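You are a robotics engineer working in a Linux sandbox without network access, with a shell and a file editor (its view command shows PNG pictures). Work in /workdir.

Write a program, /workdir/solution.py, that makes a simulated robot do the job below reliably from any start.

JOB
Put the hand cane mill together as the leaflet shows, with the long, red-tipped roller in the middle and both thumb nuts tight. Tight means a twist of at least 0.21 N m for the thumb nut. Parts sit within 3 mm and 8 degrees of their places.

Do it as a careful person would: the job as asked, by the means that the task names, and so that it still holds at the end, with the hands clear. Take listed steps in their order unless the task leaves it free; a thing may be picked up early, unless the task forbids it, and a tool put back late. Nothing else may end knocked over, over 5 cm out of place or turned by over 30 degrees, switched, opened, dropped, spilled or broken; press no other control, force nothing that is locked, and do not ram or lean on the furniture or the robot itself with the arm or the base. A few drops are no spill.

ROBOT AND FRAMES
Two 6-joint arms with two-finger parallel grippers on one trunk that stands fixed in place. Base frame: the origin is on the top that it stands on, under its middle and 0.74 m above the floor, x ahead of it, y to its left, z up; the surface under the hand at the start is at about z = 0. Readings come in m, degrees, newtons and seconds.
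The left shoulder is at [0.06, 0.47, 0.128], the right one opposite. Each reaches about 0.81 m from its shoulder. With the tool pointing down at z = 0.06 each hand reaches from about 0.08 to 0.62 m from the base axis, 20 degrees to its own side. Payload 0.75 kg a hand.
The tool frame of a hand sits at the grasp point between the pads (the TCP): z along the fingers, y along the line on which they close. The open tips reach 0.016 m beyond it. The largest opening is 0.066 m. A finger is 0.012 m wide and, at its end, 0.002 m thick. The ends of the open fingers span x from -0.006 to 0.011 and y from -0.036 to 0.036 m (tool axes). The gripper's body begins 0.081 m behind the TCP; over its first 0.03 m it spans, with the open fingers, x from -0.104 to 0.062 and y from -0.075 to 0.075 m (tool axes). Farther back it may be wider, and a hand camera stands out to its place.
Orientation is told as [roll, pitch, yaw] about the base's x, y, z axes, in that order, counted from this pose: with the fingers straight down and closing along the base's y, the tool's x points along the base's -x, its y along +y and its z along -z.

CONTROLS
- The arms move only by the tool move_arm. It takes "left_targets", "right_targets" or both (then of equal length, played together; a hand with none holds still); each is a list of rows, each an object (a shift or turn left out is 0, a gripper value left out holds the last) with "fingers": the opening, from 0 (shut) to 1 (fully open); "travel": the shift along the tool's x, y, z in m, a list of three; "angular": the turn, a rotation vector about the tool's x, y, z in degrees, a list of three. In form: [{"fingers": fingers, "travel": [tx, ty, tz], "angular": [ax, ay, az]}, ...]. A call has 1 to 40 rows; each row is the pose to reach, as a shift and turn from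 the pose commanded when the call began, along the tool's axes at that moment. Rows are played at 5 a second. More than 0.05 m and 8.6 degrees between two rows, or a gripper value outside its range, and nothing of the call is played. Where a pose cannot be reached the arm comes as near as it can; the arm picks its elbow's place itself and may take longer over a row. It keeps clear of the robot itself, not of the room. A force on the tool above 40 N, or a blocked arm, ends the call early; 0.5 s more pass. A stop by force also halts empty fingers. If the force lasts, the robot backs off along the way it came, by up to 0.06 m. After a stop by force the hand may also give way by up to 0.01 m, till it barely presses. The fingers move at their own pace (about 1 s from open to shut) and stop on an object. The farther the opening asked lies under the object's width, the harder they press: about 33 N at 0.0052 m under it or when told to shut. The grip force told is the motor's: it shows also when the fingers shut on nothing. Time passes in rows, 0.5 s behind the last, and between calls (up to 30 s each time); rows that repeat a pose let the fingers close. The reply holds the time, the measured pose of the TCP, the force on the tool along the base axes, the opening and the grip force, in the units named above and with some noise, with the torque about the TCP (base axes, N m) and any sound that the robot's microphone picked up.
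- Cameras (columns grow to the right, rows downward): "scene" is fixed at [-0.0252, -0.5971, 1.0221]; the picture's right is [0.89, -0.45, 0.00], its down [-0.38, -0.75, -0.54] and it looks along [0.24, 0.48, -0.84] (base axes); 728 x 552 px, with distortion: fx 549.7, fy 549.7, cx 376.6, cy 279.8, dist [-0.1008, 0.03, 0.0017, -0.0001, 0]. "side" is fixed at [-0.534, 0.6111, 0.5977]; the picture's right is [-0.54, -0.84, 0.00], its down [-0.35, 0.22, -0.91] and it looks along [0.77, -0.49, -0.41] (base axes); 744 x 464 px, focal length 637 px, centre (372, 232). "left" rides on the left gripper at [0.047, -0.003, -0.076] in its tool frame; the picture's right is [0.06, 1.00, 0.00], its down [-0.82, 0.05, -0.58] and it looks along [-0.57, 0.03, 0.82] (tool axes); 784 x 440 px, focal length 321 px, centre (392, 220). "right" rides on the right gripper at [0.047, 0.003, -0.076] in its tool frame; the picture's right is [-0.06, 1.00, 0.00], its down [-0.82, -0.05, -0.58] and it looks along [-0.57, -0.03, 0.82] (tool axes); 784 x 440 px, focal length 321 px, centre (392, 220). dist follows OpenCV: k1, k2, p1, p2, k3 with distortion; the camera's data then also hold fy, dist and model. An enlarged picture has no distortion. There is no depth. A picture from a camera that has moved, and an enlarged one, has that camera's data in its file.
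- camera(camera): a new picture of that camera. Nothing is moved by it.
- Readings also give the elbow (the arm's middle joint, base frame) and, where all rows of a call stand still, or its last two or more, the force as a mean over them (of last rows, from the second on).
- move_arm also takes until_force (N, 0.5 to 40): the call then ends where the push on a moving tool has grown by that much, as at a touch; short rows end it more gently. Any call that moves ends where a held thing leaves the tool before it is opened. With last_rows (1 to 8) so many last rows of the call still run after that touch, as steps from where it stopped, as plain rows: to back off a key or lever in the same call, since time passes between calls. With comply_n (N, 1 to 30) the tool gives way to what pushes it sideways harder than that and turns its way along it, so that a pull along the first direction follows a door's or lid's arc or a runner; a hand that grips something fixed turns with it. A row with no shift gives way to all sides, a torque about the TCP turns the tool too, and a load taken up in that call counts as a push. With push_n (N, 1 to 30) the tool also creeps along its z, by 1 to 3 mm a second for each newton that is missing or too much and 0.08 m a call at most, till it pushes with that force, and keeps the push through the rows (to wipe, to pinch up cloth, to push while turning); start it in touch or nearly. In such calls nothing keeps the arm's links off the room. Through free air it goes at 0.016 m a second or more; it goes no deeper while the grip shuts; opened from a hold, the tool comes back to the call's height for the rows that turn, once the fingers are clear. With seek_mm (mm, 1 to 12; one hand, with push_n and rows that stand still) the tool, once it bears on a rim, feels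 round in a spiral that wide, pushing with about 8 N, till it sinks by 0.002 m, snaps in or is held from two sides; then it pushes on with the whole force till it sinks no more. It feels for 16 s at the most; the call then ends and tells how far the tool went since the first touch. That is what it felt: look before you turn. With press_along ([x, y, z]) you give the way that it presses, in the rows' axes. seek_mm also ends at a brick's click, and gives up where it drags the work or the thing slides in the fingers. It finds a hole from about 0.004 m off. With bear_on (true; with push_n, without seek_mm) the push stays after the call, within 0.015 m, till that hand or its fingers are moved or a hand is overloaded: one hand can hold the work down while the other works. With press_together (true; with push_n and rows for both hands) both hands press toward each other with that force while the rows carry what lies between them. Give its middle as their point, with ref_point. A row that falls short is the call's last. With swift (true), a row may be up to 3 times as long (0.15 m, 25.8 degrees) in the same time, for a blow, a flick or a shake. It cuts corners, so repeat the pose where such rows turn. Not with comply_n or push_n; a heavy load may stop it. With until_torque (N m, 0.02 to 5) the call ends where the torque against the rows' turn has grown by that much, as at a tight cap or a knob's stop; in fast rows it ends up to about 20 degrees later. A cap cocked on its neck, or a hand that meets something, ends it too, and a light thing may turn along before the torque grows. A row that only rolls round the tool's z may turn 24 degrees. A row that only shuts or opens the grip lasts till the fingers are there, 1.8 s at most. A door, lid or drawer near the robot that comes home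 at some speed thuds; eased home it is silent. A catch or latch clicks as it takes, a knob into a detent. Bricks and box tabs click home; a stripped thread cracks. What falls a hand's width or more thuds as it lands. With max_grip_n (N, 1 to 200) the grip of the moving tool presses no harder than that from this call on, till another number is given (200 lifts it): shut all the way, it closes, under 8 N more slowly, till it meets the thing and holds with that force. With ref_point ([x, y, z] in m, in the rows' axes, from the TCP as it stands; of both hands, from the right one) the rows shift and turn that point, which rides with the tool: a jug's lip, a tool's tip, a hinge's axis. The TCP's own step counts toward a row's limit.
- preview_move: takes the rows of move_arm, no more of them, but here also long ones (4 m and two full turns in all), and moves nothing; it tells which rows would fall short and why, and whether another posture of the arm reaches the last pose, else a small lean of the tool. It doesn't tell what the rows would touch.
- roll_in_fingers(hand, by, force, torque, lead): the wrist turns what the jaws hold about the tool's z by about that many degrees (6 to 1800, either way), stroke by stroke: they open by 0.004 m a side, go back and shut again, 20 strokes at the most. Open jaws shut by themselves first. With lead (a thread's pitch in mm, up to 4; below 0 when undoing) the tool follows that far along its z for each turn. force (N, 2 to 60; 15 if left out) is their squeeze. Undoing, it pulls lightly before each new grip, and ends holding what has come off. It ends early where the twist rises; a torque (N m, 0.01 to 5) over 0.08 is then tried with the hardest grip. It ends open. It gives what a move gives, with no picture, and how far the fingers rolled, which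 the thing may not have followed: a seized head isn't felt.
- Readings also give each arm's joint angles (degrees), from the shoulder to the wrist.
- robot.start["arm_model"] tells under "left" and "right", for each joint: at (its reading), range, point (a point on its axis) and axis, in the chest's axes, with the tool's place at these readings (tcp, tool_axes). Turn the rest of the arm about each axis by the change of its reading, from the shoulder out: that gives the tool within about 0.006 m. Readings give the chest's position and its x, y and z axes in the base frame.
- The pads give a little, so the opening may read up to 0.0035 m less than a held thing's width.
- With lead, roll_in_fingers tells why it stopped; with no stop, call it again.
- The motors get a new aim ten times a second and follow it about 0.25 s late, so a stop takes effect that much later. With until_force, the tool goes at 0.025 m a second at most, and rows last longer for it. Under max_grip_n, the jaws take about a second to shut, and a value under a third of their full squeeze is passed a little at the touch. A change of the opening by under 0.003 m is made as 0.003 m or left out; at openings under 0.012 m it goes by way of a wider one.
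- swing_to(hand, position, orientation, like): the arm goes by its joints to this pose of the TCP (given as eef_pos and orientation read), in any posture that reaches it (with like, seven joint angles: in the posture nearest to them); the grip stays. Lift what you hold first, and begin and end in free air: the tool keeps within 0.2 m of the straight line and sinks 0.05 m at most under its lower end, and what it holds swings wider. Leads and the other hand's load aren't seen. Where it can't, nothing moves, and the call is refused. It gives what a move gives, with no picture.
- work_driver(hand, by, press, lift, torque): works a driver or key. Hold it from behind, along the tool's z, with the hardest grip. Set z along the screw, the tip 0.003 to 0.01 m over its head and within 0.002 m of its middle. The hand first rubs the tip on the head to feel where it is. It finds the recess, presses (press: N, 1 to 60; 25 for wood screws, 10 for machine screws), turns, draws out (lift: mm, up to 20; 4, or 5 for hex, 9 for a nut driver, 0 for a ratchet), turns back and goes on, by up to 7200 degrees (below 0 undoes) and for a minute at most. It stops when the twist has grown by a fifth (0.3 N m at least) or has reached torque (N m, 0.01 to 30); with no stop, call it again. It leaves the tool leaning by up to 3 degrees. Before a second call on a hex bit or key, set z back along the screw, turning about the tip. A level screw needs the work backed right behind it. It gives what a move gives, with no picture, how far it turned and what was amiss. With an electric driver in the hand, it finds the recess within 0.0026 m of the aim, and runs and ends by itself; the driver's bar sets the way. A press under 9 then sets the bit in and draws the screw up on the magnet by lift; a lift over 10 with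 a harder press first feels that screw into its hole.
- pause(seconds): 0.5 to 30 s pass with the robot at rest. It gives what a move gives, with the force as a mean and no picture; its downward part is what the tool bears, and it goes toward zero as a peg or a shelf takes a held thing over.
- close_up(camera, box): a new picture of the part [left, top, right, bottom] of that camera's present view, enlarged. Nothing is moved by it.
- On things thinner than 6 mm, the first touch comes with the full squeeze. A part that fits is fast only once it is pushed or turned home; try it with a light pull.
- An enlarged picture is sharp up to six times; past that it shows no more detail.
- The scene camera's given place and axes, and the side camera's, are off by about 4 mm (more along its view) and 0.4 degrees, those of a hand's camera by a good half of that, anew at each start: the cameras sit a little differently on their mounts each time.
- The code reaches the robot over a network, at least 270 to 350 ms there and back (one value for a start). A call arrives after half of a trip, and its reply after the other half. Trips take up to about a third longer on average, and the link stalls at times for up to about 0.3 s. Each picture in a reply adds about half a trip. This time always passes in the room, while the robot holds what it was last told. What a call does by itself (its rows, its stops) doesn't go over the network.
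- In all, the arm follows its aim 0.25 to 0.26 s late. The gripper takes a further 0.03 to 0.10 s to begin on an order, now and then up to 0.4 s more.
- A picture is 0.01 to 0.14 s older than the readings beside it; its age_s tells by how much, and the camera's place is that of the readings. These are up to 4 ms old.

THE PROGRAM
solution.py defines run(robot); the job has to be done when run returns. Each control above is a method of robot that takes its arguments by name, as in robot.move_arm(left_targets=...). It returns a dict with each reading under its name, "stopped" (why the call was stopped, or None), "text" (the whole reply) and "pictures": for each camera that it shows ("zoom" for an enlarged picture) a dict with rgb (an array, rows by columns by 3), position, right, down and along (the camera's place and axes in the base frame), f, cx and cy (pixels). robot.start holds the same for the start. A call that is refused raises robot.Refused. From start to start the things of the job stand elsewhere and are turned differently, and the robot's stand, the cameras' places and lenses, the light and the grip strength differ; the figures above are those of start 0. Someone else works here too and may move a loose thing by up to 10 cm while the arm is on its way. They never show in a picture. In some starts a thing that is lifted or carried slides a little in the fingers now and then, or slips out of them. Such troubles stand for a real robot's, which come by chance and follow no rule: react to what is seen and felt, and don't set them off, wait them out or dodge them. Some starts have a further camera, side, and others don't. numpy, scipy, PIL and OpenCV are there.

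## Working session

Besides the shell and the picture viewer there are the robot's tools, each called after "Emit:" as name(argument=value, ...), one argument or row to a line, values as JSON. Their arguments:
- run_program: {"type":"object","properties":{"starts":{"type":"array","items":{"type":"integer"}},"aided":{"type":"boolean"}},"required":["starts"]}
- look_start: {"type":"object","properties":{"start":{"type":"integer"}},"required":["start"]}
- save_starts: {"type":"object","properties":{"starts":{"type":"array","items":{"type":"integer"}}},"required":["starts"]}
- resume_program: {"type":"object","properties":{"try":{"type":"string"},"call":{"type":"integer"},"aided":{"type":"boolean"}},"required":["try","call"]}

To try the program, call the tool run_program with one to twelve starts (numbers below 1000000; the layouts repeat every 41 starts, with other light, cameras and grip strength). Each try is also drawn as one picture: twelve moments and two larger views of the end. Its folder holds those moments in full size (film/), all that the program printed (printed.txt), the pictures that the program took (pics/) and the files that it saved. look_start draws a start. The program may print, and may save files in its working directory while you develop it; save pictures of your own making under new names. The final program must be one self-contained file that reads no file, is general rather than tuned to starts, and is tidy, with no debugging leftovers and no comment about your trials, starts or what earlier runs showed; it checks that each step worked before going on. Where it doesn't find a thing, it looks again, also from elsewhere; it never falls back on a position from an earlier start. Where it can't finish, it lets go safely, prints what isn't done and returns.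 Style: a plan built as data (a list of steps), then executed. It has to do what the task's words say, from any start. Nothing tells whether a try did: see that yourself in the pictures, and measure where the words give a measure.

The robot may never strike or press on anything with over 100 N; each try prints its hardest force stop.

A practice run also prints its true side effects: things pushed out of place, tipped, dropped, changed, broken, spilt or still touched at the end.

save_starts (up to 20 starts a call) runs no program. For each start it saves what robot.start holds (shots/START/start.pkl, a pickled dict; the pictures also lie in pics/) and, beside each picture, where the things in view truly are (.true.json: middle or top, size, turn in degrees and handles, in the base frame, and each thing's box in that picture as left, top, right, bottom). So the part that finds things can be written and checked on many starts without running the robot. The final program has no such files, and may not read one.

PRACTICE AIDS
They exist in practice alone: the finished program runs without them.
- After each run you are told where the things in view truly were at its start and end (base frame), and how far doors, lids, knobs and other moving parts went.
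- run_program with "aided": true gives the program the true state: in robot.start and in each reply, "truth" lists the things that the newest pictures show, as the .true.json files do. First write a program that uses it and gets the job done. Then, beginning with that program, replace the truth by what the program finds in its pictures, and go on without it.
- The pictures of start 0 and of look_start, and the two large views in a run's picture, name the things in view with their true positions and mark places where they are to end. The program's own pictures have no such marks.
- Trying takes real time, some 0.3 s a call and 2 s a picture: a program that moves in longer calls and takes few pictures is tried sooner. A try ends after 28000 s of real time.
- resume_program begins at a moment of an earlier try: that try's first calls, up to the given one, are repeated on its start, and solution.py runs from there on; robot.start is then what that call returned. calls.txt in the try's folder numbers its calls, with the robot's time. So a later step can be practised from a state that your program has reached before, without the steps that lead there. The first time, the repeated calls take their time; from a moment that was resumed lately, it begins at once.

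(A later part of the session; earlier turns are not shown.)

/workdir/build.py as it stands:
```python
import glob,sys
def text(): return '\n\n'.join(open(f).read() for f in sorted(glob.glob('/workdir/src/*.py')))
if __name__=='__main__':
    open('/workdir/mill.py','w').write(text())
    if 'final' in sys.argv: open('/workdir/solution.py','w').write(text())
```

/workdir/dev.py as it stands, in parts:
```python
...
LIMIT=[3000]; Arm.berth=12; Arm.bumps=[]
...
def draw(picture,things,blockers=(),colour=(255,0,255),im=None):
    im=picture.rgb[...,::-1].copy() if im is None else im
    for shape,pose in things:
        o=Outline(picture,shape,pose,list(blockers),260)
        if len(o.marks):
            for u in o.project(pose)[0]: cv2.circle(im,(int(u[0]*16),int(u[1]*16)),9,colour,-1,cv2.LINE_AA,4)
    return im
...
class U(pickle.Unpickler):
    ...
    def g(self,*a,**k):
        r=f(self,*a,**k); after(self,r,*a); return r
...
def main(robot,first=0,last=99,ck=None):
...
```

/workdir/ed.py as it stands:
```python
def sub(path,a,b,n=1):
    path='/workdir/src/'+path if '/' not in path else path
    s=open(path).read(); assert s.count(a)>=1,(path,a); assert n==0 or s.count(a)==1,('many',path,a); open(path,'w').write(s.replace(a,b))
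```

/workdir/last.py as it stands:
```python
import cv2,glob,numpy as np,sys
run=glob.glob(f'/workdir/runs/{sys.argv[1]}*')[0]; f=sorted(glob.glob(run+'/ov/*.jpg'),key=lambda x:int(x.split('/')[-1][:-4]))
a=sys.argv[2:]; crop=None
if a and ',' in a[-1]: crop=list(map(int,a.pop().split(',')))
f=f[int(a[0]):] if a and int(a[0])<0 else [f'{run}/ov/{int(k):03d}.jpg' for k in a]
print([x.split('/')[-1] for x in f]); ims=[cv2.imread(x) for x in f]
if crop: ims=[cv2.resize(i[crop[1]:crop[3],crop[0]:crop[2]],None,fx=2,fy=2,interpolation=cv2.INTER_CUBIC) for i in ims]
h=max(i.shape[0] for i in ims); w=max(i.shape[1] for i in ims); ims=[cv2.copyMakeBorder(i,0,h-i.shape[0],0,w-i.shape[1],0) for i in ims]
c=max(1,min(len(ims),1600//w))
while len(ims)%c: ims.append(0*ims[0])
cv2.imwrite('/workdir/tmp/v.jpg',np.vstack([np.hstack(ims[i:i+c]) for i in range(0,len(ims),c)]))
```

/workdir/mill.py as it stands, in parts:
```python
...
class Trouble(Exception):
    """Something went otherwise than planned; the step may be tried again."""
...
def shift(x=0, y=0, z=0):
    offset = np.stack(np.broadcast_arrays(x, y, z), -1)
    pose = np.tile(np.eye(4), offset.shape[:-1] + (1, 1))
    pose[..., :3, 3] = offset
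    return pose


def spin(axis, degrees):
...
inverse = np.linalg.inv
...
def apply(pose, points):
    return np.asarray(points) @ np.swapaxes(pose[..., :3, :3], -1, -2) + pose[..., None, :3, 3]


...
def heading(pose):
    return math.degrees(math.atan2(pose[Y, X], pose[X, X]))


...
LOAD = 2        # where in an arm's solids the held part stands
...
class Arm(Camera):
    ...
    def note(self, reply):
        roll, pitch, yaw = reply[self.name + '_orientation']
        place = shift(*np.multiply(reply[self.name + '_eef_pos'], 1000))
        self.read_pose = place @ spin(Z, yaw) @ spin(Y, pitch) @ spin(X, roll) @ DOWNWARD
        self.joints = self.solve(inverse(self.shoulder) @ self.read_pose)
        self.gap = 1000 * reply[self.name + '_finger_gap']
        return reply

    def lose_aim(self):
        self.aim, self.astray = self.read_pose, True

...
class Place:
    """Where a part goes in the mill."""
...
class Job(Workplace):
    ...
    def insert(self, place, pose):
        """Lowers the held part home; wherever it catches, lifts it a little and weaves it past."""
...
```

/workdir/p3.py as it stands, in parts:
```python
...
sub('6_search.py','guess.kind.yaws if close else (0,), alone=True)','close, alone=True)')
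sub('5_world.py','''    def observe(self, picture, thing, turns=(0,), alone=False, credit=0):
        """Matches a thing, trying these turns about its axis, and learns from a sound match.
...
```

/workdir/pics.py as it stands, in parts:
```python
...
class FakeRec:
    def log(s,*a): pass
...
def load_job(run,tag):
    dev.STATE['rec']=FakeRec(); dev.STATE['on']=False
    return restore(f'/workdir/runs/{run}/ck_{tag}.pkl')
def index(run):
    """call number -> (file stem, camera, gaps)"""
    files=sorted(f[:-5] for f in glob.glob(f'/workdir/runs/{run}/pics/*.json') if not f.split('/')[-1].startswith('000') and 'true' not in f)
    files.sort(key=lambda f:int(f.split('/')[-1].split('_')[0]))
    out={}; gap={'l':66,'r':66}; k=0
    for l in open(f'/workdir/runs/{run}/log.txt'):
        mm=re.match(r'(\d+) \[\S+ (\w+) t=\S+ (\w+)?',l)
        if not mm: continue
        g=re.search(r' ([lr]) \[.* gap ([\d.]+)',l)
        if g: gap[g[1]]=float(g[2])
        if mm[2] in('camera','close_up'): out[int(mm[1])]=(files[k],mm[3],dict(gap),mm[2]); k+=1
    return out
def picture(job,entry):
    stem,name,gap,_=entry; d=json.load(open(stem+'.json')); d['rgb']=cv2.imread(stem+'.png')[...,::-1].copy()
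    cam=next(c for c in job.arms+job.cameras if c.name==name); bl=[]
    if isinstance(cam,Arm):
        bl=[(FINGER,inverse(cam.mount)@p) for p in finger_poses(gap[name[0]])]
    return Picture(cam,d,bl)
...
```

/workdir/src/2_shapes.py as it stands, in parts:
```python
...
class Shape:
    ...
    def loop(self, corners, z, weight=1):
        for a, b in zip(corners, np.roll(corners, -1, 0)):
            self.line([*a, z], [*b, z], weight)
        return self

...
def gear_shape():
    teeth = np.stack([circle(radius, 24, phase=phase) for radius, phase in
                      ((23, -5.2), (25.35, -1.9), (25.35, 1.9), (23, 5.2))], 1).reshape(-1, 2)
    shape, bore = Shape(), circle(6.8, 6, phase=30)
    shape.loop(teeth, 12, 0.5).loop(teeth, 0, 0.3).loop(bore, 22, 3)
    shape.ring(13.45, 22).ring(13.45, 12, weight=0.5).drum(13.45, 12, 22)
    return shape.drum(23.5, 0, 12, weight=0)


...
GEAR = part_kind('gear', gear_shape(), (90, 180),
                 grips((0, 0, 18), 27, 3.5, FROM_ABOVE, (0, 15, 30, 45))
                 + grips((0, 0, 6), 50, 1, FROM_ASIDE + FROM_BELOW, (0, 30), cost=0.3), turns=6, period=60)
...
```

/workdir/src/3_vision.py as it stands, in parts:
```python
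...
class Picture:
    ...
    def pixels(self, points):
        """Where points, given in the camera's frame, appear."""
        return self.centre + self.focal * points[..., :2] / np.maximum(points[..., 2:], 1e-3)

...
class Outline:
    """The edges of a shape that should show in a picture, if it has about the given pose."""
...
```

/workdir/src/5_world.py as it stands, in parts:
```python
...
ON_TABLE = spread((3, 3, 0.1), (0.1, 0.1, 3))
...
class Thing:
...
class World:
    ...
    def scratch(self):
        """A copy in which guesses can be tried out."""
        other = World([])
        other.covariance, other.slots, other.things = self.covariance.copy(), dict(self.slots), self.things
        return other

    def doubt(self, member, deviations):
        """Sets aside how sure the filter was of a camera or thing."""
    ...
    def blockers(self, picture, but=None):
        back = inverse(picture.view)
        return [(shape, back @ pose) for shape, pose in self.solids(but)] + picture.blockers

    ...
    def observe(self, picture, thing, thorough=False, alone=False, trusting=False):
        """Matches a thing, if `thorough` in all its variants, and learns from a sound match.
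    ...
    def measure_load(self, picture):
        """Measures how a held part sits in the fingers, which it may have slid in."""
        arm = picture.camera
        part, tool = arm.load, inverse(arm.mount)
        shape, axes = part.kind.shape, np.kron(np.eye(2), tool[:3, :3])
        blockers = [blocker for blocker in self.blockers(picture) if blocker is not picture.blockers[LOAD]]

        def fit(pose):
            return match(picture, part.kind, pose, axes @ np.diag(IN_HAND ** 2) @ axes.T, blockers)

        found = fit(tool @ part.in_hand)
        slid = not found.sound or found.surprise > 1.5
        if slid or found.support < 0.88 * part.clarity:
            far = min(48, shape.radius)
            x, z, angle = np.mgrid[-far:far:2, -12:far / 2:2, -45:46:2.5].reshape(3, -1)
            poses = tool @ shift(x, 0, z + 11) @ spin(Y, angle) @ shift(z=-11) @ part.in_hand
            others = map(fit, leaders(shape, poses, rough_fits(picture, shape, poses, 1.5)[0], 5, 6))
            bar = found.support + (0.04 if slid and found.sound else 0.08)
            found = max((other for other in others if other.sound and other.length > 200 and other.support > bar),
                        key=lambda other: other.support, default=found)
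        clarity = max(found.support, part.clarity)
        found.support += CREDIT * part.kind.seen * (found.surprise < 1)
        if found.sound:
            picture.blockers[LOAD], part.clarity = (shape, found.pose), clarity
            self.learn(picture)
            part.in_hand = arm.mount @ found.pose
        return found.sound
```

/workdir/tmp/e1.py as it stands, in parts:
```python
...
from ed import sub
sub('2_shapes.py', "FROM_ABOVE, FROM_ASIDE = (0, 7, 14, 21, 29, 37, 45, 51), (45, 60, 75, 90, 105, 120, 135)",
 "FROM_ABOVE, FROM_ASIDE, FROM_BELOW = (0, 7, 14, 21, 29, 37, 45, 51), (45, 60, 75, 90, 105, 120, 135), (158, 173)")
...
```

View /workdir/tmp/v.jpg

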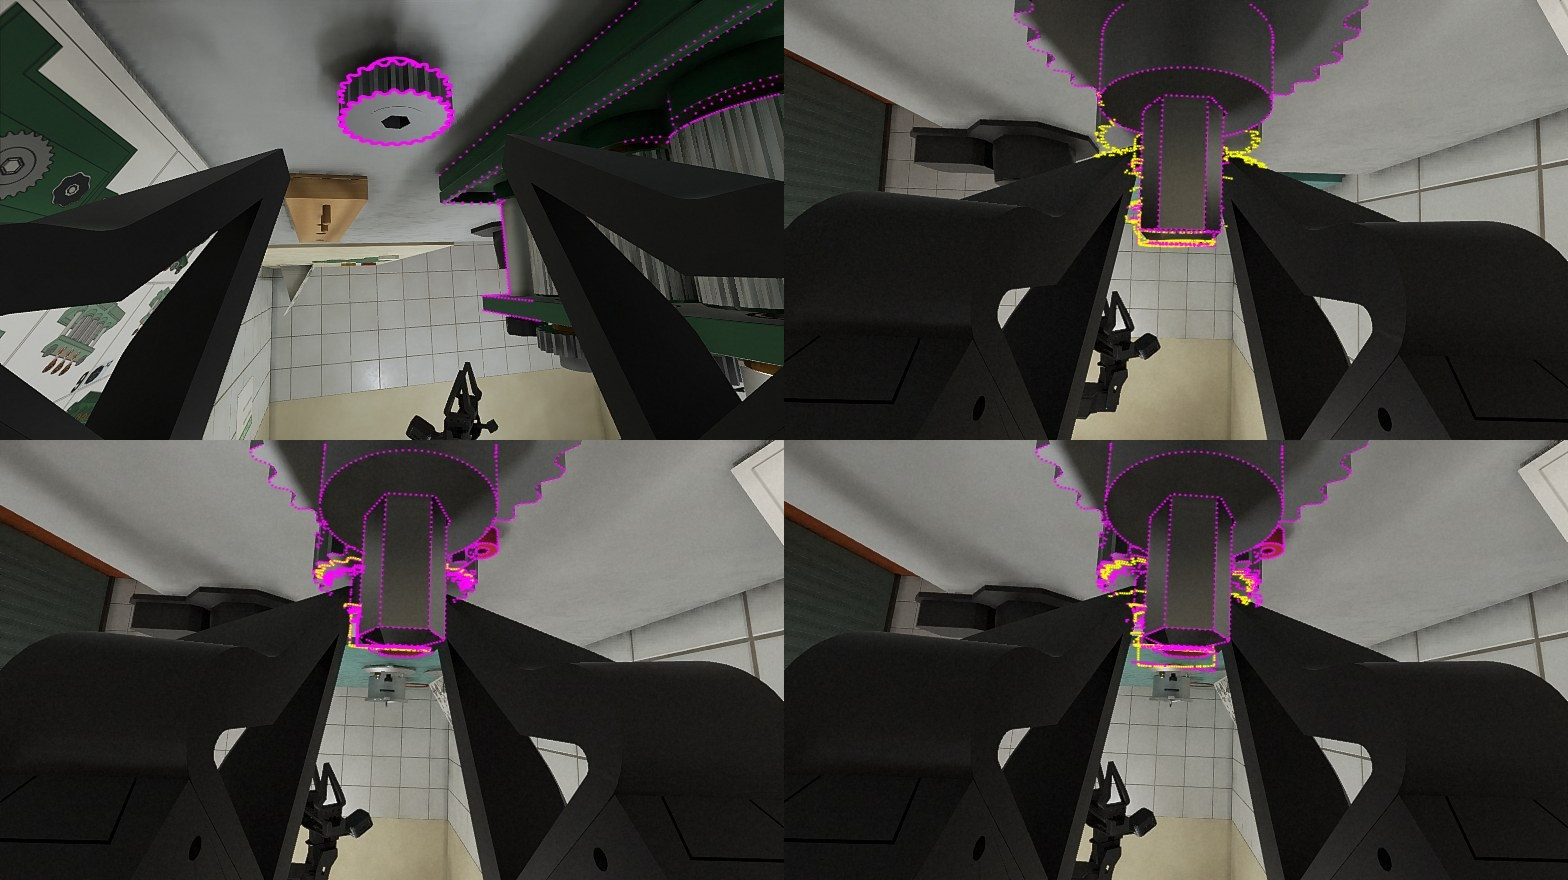

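```bash
cd /workdir && awk '/^663 /,/^664 /' runs/046_start47/log.txt | cut -c1-150 | head -30; awk '/^670 /,/^671 /' runs/046_start47/log.txt | cut -c1-150 | head -30; python3 last.py 046_start47 653 663 670 714; cat slides.py
```

```text
663 [0.0+1.1] camera t=None left  
   bronze bush: sup 0.44 sur 1.6 len 309 d [ 0.02 -1.33  0.71  4.35  0.72 -0.9 ]
   bronze bush: sup 0.46 sur 1.7 len 292 d [ 0.06  0.83  0.02  0.56  2.14 -4.12]
   bronze bush: sup 0.41 sur 1.0 len 270 d [ 0.2   0.65 -0.28 -2.61  0.41 -1.04]
   bronze bush: sup 0.41 sur 0.7 len 166 d [-0.22  0.99 -1.54 -0.36  0.17 -0.02]
   bronze bush: sup 0.39 sur 0.8 len 161 d [ 0.08  0.59 -0.31 -1.85  0.52 -1.11]
   long roller: sup 0.66 sur 1.0 len 1282 d [-0.13 -0.07 -0.04 -0.04  0.27  0.  ]
   crank: sup 0.68 sur 0.5 len 351 d [-0.15 -0.02  0.16  0.01 -0.03  0.05]
   gear: sup 0.58 sur 0.6 len 282 d [-0.24 -0.02 -0.07  0.01  0.    0.01]
   bridge plate: sup 0.86 sur 1.3 len 195 d [-0.24 -0.14  0.03  0.1  -0.01 -0.02]
   bronze bush: sup 0.78 sur 1.2 len 70 d [-0.15 -0.29 -0.09  0.18 -0.01 -0.07]
   LOAD True [ -4.14  -1.21 -20.09   4.39 -11.66  -3.68] gap 28.9
   > Trying to fit the right bush: the bronze bush will not go home
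664 [0.3+3.7] pause t=1844.9   
670 [0.0+0.8] camera t=None left  
   bronze bush: sup 0.08 sur 1.7 len 520 d [-0.89  3.29 -2.03 -0.75  0.56 -1.16]
   bronze bush: sup 0.65 sur 5.0 len 528 d [ -0.12  -2.81   2.72 -13.47  -2.88   4.14]
   bronze bush: sup 0.13 sur 0.3 len 505 d [-0.12 -0.14 -0.83  0.09 -0.05  0.09]
   bronze bush: sup 0.12 sur 0.5 len 494 d [-0.19 -0.18 -0.49  0.97 -0.3   0.61]
   bronze bush: sup 0.13 sur 0.8 len 497 d [-0.35  0.34 -1.15 -0.02 -0.73  1.28]
   bronze bush: sup 0.13 sur 1.2 len 481 d [-0.92  0.54 -0.02 -0.44 -1.11  1.88]
   bronze bush: sup 0.16 sur 1.4 len 470 d [ 0.17 -1.42  0.6   2.65 -1.19  2.27]
   LOAD False [ -4.14  -1.21 -20.09   4.39 -11.66  -3.68] gap 28.9
671 [0.3+1.6] move_arm t=1869.9 l [347.5 177.1  34.3] [-2.6 40.3 83.7] gap 28.9 grip 33.4 F [4.7, -1.3, -0.9]  
['653.jpg', '663.jpg', '670.jpg', '714.jpg']
import sys,glob,re,numpy as np
for d in sorted(sum((glob.glob(f'runs/{r}_start*') for r in sys.argv[1:]),[])):
    prev=None; n=''; out=[]; last=''
    for l in open(d+'/log.txt'):
        m=re.match(r'(\d+) \[',l)
        if m: n=m[1]
        if l.startswith('   CHOOSE'): prev=None; kind=l.split('[')[0].split()[-1]; ang=re.search(r'angle (\d+) w (\d+)',l); ins=False
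        if l.startswith('   CARRY'): ins=True
        if 'held thing left' in l and l[0]!=' ': out.append(f'{n}:{kind} LEFT')
        m=re.match(r'   LOAD (\w+) \[(.*?)\]',l)
        if m:
            v=np.array(m[2].split(),float)
            if m[1]=='False': out.append(f'{n}:{kind} UNSEEN')
            elif prev is not None and not ins and (np.linalg.norm((v-prev)[:3])>3.5 or np.linalg.norm((v-prev)[3:])>4): out.append(f'{n}:{kind}{ang[1]}/{ang[2]} '+','.join(f'{x:.0f}' for x in v-prev))
            prev=v
    if out: print(d[5:],' | '.join(out)[:420])
```

View /workdir/tmp/v.jpg

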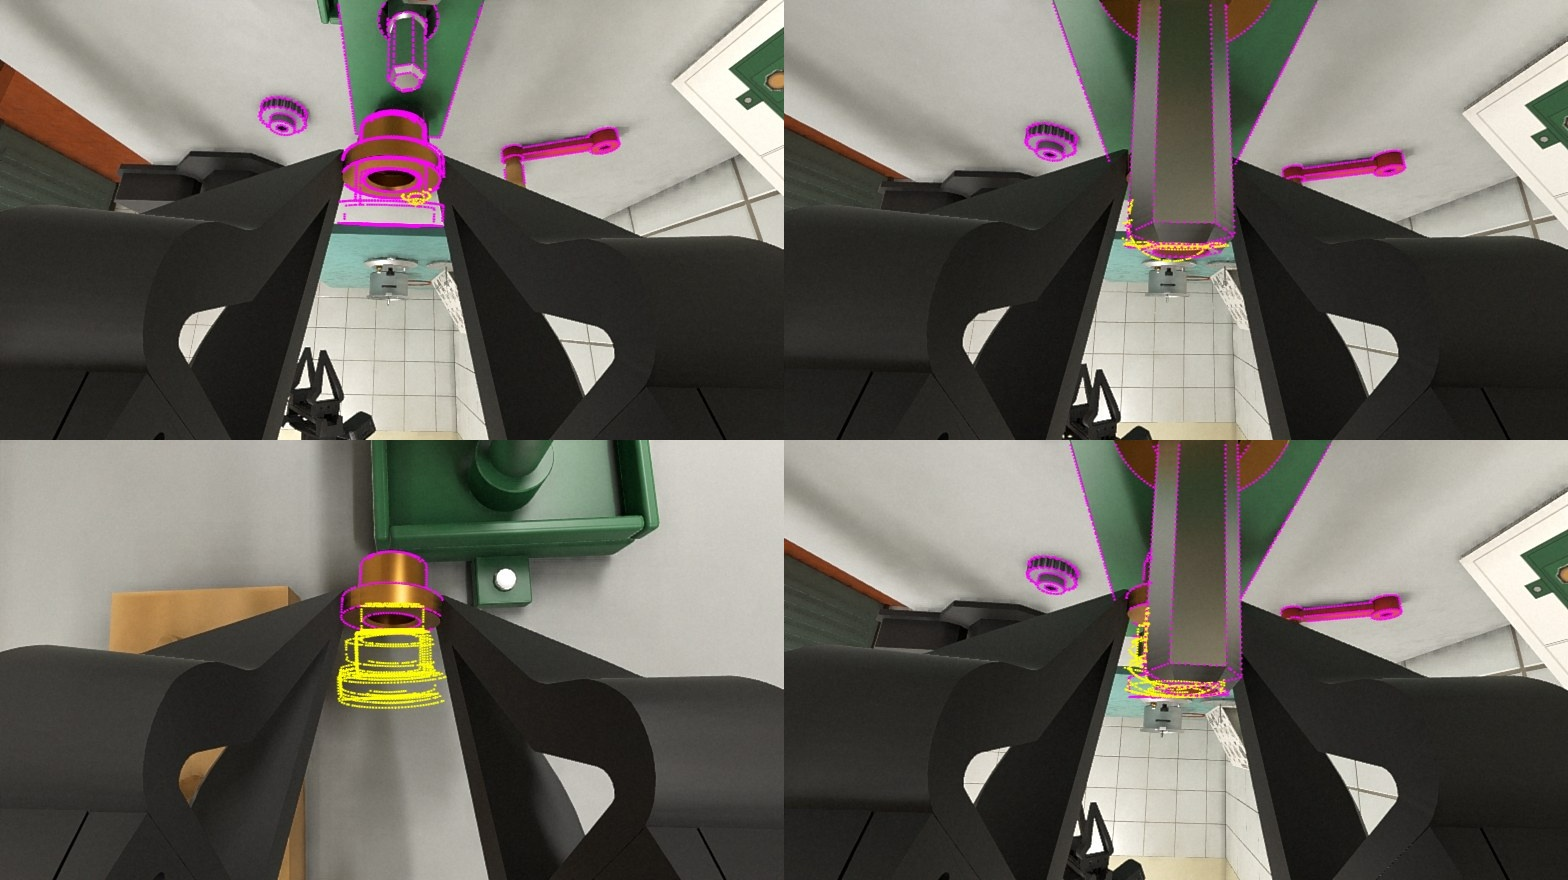

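```bash
cd /workdir && cat > tmp/e4.py <<'EOF'
import sys; sys.path.insert(0,'/workdir')
from ed import sub
sub('5_world.py', '''        found = fit(tool @ part.in_hand)
        slid = not found.sound or found.surprise > 1.5
        if slid or found.support < 0.88 * part.clarity:
''', '''        found = fit(tool @ part.in_hand)
        slid = not found.sound or found.surprise > 1.5
        in_view, in_the_open = (Outline(picture, shape, tool @ part.in_hand, solids, 40).length
                                for solids in (blockers, picture.blockers[:LOAD]))
        if (slid or found.support < 0.88 * part.clarity) and in_view >= 0.5 * in_the_open:
''')
sub('2_shapes.py', ".loop(bore, 22, 3)", ".loop(bore, 22, 3).loop(bore, 0, 3)")
EOF
python3 tmp/e4.py; python3 build.py; sed -n '/^class Outline/,/^def rough/p' src/3_vision.py | head -150
cat > tmp/t80.py <<'EOF'
import sys; sys.path.insert(0,'/workdir')
from pics import *
job=load_job('046_start65',17); ix=index('047_start65')
for c in (79,80,82,83):
    if c not in ix: continue
    p=picture(job,ix[c])
    for v in (-75,-90,-105,-120):
        w=job.world.scratch(); g=Thing(GEAR,shift(421,49,22)@spin(Z,v)@spin(Y,180)); w.doubt(g,ON_TABLE)
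        r=w.observe(p,g,True,alone=True); print(c,v,round(r.support,2),round(float(heading(g.pose))))
    im=draw(p,[(GEAR.shape,inverse(p.view)@g.pose)]); u=p.pixels(apply(inverse(p.view),g.middle))[0].astype(int)
    cv2.imwrite('tmp/v.jpg',cv2.resize(im[max(0,u[1]-70):u[1]+70,u[0]-90:u[0]+90],None,fx=5,fy=5,interpolation=cv2.INTER_CUBIC))
EOF
python3 tmp/t80.py
```

```text
class Outline:
    """The edges of a shape that should show in a picture, if it has about the given pose."""

    def __init__(self, picture, shape, pose, blockers, count):
        marks = shape.edges(inverse(pose)[:3, 3])
        points = apply(pose, marks[:, :3])
        ends = apply(pose, marks[:, :3] + EDGE_STEP * marks[:, 3:6])
        lengths = distance(picture.pixels(points), picture.pixels(ends)) * picture.shows(points)
        self.spacing = max(2.5, lengths.sum() / count / 2)
        tally = np.floor(np.cumsum(np.minimum(lengths / self.spacing, 1)) + 1e-6)
        chosen = np.flatnonzero(np.diff(tally, prepend=0) > 0)
        self.marks = marks[chosen[~hidden(points[chosen], [(shape, pose), *blockers])]]
        self.picture, self.weights = picture, self.marks[:, 6]
        self.length = self.weights.sum() * self.spacing

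    def project(self, pose):
        """Pixels and normals of the edges, and how the pixels move with a twist of the pose."""
        points = apply(pose, self.marks[:, :3])
        pixels = self.picture.pixels(points)
        tangents = self.picture.pixels(points + 0.01 * self.marks[:, 3:6] @ pose[:3, :3].T) - pixels
        normals = tangents[:, ::-1] * (-1, 1) / (np.linalg.norm(tangents, axis=1, keepdims=True) + 1e-12)
        rates = np.concatenate([np.tile(np.eye(2), (len(points), 1, 1)),
                                -points[:, :2, None] / points[:, 2:, None]], 2)
        rates *= self.picture.focal / points[:, 2:, None]
        return pixels, normals, np.concatenate([rates, np.cross((points - pose[:3, 3])[:, None], rates)], 2)

    def search(self, pose, root):
        """The best few guesses, coarse to fine; a guess g stands for the twist root @ g."""
        pixels, normals, rates = self.project(pose)
        rates = rates @ root
        across = np.einsum('ni,nik->nk', normals, rates)
        metric = across.T @ across / len(pixels) + 1e-9 * np.eye(6)
        if np.trace(metric) < 1:
            return np.zeros((1, 6))
        wanted = (doubled(normals) * self.weights[:, None] / self.weights.sum()).astype(np.float32).ravel()
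        rates, pixels = rates.reshape(-1, 6).T.astype(np.float32), pixels.astype(np.float32).ravel()
        coarsest = int(2 ** np.clip(round(math.log2(np.trace(metric) / 16) / 2), 0, 3))
        count = 4 * np.prod(np.sqrt(1 + 16 * np.linalg.eigvalsh(metric) / coarsest ** 2))
        guesses = np.r_[np.zeros((1, 6)), 1.2 * RANDOM.normal(size=(int(np.clip(count, 300, 12000)), 6))]
        for blur in [b for b in (8, 8, 4, 4, 2, 2, 1, 1) if b <= coarsest]:
            probes = (guesses.astype(np.float32) @ rates + pixels).reshape(len(guesses), -1, 2)
            scores = sample(Edges(self.picture).field(blur), probes).reshape(len(guesses), -1) @ wanted
            front = guesses[np.argsort(ODDNESS * (guesses ** 2).sum(1) - scores)[:150]]
            best = front[thinned(front @ np.linalg.cholesky(metric), 1.2 * blur, 12)]
            jitter = np.linalg.cholesky(inverse(4 * np.eye(6) + 4 * metric / blur ** 2))
            children = np.repeat(best, 900 // len(best), 0)
            guesses = np.r_[best, children + RANDOM.normal(size=children.shape) @ jitter.T]
        return best[:3]

    def refine(self, pose, root, guess, reaches):
        """Least squares on the nearest edges; gives the guess, its information and its support."""
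        coarse = max(1, self.picture.focal / np.median(apply(pose, self.marks[:, :3])[:, Z]) / 6)
        for reach in coarse * np.array(reaches):
            pixels, normals, rates = self.project(nudge(pose, root @ guess))
            rates = np.einsum('ni,nik->nk', normals, rates)
            offsets, clarity = Edges(self.picture).snap(pixels, normals, reach)
            found = self.weights * clarity * np.clip(1 - (offsets / reach / 2) ** 2, 0, 1) ** 2
            weighted = rates.T * found * min(1, self.spacing / 5) * (reaches[-1] / reach) ** 2
            information = weighted @ rates
            guess = guess + np.linalg.solve(root.T @ information @ root + np.eye(6),
                                            root.T @ weighted @ offsets - guess)
        return guess, information, found.sum() / self.weights.sum()


ODDNESS = 0.004     # support that a match forfeits per squared standard deviation


def thinned(points, apart, count):
    """Indices of the first points that keep their distance from all earlier ones."""
    free, chosen = np.ones(len(points), bool), []
    while free.any() and len(chosen) < count:
        chosen.append(free.argmax())
        free &= distance(points, points[chosen[-1]]) > apart
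    return chosen


@dataclass
class Match:
    kind: Kind
    pose: np.ndarray                # in the camera's frame
    information: np.ndarray = None
    support: float = 0              # share of the expected edges that are there
    surprise: float = 0             # standard deviations from what was expected
    length: float = 0               # pixels of expected edge

    @property
    def merit(self):
        return self.support - ODDNESS * self.surprise ** 2

    @property
    def sound(self):
        return self.support >= self.kind.seen and self.surprise < 4.5 and self.length > 50


def match(picture, kind, pose, covariance, blockers):
    """Fits a thing that is expected at a pose in the camera's frame."""
    root = np.linalg.cholesky(covariance + 1e-10 * np.eye(6))
    outline = Outline(picture, kind.shape, pose, blockers, 160)
    if len(outline.marks) < 12:
        return Match(kind, pose)
    fits = [outline.refine(pose, root, guess, (1.5, 1, 0.8)) for guess in outline.search(pose, root)]
    guess = max(fits, key=lambda fit: fit[2] - ODDNESS * fit[0] @ fit[0])[0]
    outline = Outline(picture, kind.shape, nudge(pose, root @ guess), blockers, 320)
    if len(outline.marks) < 12:
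        return Match(kind, pose)
    guess, information, support = outline.refine(pose, root, guess, (1.5, 1.2, 1, 0.8, 0.8))
    return Match(kind, nudge(pose, root @ guess), information, support, np.linalg.norm(guess), outline.length)


def sphere_points(count):
    height = np.linspace(-1, 1, 2 * count + 1)[1::2]
    angle = np.arange(count) * np.pi * (3 - math.sqrt(5))
    return np.c_[np.sqrt(1 - height ** 2)[:, None] * np.c_[np.cos(angle), np.sin(angle)], height]


DIRECTIONS = sphere_points(160)


@functools.cache
def sketch(shape, direction):
    """A few edge marks that show from one of the DIRECTIONS; long parallel edges get less than their share."""
    eye = shape.middle + max(450, 3 * shape.radius) * DIRECTIONS[direction]
    marks = np.r_[shape.edges(eye), shape.grain]
    marks = marks[~hidden(marks[:, :3] - eye, [(shape, shift(*-eye))])]
    share = marks[:, 6] * np.linalg.norm(np.cross(marks[:, 3:6], DIRECTIONS[direction]), axis=1)
    parallel = np.abs(marks[:, 3:6] @ DIRECTIONS.T).argmax(1)
    tally = np.cumsum(share / np.sqrt(np.maximum(np.bincount(parallel, share), 0.12 * share.sum()))[parallel])
    count = int(np.clip(share.sum() / 8, 36, 70))
    return marks[np.searchsorted(tally, (np.arange(count) + 0.5) / count * tally[-1])].astype(np.float32)


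def batches(rows, size):
    return (rows[start:start + size] for start in range(0, len(rows), size))


def rough_fits(picture, shape, poses, slack):
numpy/linalg/_linalg.py:2431: RuntimeWarning: invalid value encountered in det
  r = _umath_linalg.det(a, signature=signature)
Traceback (most recent call last):
  File "/workdir/tmp/t80.py", line 9, in <module>
    r=w.observe(p,g,True,alone=True); print(c,v,round(r.support,2),round(float(heading(g.pose))))
  File "/workdir/mill.py", line 1071, in observe
    pose, rates, covariance = self.expect(picture, thing)
                              ~~~~~~~~~~~^^^^^^^^^^^^^^^^
  File "/workdir/mill.py", line 1061, in expect
    rates[:, self.slots[picture.camera]] = -axes @ carry @ picture.view_rates
                                                           ^^^^^^^^^^^^^^^^^^
  File "/workdir/mill.py", line 479, in view_rates
    return np.column_stack([twist_from(view, self.camera.view(self.read_pose, change)) / 1e-5
                            ~~~~~~~~~~^^^^^^^^^^^^^^^^^^^^^^^^^^^^^^^^^^^^^^^^^^^^^^^^
  File "/workdir/mill.py", line 67, in twist_from
    turn = Rotation.from_matrix(end[:3, :3] @ start[:3, :3].T)
  File "scipy/spatial/transform/_rotation.pyx", line 1159, in scipy.spatial.transform._rotation.Rotation.from_matrix
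numpy.linalg.LinAlgError: SVD did not converge
```

View /workdir/tmp/v.jpg

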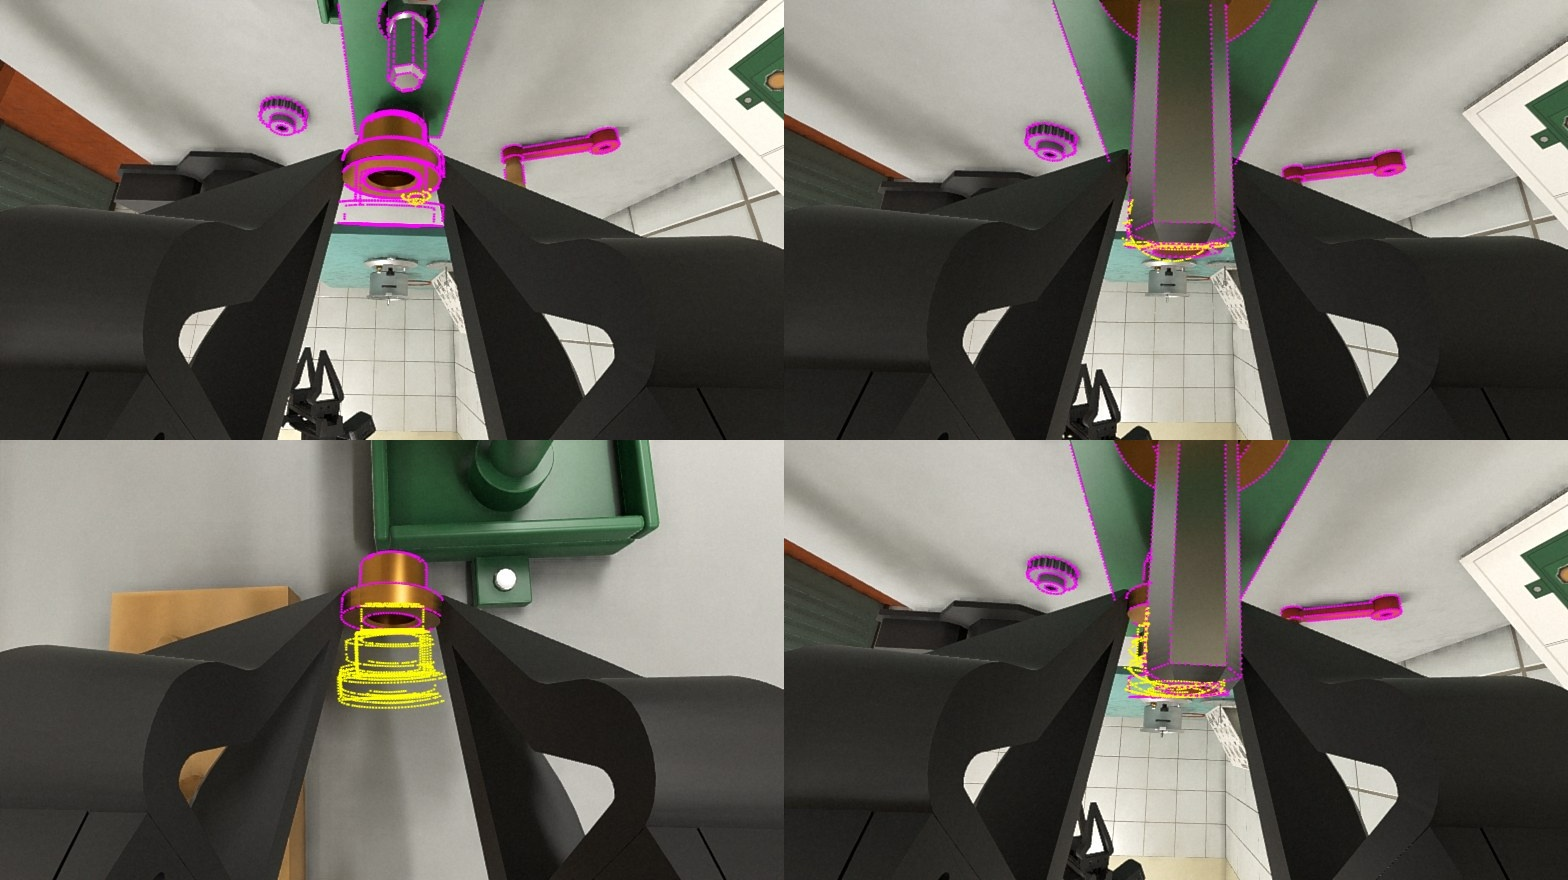

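```bash
cd /workdir && ls runs/047_start65/pics | head -8; ls runs/047_start65/pics/*.png | wc -l; grep -c -E "^[0-9]+ \S+ (camera|close_up)" runs/047_start65/log.txt; ls runs/047_start65/pics/*.png | tail -3
```

```text
1006_left.json
1006_left.png
1009_left.json
1009_left.png
1014_left.json
1014_left.png
1016_left.json
1016_left.png
60
59
runs/047_start65/pics/992_left.png
runs/047_start65/pics/997_left.png
runs/047_start65/pics/999_left.png
```

```bash
cd /workdir && python3 - <<'EOF'
s=open('pics.py').read()
s=s.replace("    out={}; gap=","    files=files[-len(re.findall(r'(?m)^\\d+ \\S+ (?:camera|close_up)',open(f'/workdir/runs/{run}/log.txt').read())):] if len(files) and int(files[0].split('/')[-1].split('_')[0])>100 else files\n    out={}; gap=")
open('pics.py','w').write(s)
EOF
python3 tmp/t80.py
```

```text
80 -75 0.69 90
80 -90 0.68 90
80 -105 0.69 30
80 -120 0.68 30
83 -75 0.65 90
83 -90 0.65 90
83 -105 0.66 30
83 -120 0.67 29
```

View /workdir/tmp/v.jpg

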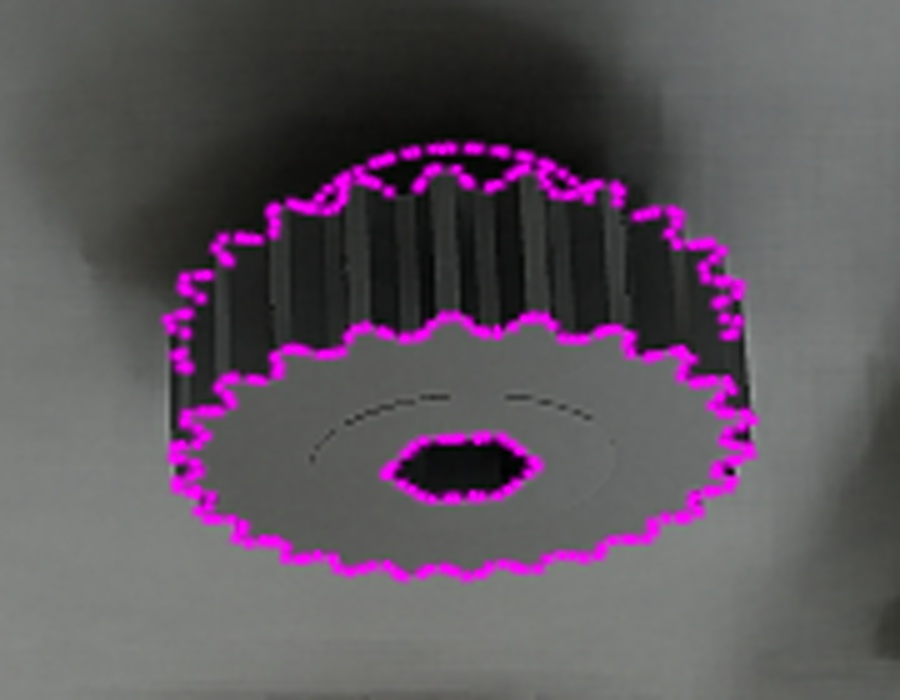

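```bash
cd /workdir && cat > solution.py <<'EOF'
import sys; sys.path.insert(0,'/workdir')
import dev
def run(robot):
    dev.LIMIT[0]=4500
    r=dev.restore
    def restore(p):
        job=r(p); job.hold=None; job.leads=[]
        for a in job.arms: a.note(robot.start); a.lose_aim(); a.load=None; a.shut=a.gap<10
        return job
    dev.restore=restore
    put=dev.Job.put_in; first=[1]
    def put_in(s,p):
        if first: first.pop(); raise dev.Trouble('mock loss')
        return put(s,p)
    dev.Job.put_in=put_in
    dev.main(robot, 15, 17, '/workdir/runs/046_start47/ck_fail.pkl')
EOF
```

```text
(no output)
```

Emit:
resume_program(
  try="046_start47",
  call=720,
)

```text
start 47: the program ran to its end; ended at 2105 s after 46 calls; force stops 0; side effects: none; picture: runs/048_start47/film.png
truly, at the start (base frame, m): bronze bush middle [0.142, 0.012, 0.009], turned -48.0 degrees; short roller middle [0.547, 0.357, 0.024], turned -89.0 degrees; gear middle [0.281, -0.326, 0.011], turned 21.0 degrees; bronze bush middle [0.192, 0.446, 0.009], turned -66.0 degrees; long roller middle [0.293, 0.175, 0.024], turned 97.0 degrees; gear middle [0.177, -0.273, 0.011], turned -17.0 degrees; bronze bush middle [0.508, 0.279, 0.009], turned -50.0 degrees; short roller middle [0.577, 0.402, 0.064], turned -125.0 degrees; gear middle [0.349, -0.484, 0.011], turned 94.0 degrees; spacer tube middle [0.425, 0.225, 0.062], turned -90.0 degrees; spacer tube middle [0.425, 0.175, 0.062], turned -90.0 degrees; bridge plate middle [0.47, -0.045, 0.006], turned -99.0 degrees; crank middle [0.512, -0.317, 0.037], turned -156.0 degrees; thumb nut middle [0.203, 0.068, 0.009], turned 132.0 degrees; thumb nut middle [0.208, -0.36, 0.009], turned 68.0 degrees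; draining block middle [0.425, 0.315, 0.02], turned -90.0 degrees
truly, at the end (base frame, m): bronze bush middle [0.3, 0.049, 0.118], turned 52.0 degrees; short roller middle [0.3, -0.049, 0.084], turned 69.0 degrees; gear middle [0.281, -0.326, 0.011], turned 21.0 degrees; bronze bush middle [0.3, -0.049, 0.118], turned -179.0 degrees; long roller middle [0.3, 0.0, 0.095], turned -150.0 degrees; gear middle [0.177, -0.273, 0.011], turned -17.0 degrees; bronze bush middle [0.3, 0.0, 0.118], turned -67.0 degrees; short roller middle [0.3, 0.049, 0.084], turned -178.0 degrees; gear middle [0.3, 0.0, 0.138], turned 150.0 degrees; spacer tube middle [0.3, 0.104, 0.07], turned -126.0 degrees; spacer tube middle [0.3, -0.104, 0.07], turned -171.0 degrees; bridge plate middle [0.301, 0.0, 0.115], turned -90.0 degrees; crank middle [0.512, -0.317, 0.037], turned -156.0 degrees; thumb nut middle [0.3, 0.105, 0.13], turned -110.0 degrees; thumb nut middle [0.3, -0.105, 0.13], turned 25.0 degrees; leaflet middle [0.65, 0.012, 0.133], turned -88.0 degrees
Trying to fit the right bush: mock loss
DONE
46 calls cpu 5 MB 215
```

```bash
cd /workdir && cp wrapper.py solution.py && cat solution.py && rm -rf src_bak_049 && cp -r src src_bak_049 && df -h /workdir | tail -1
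```

```text
import sys; sys.path.insert(0,'/workdir')
import dev
def run(robot): dev.main(robot)
/dev/vda        252G   10G   72G  13% /
```

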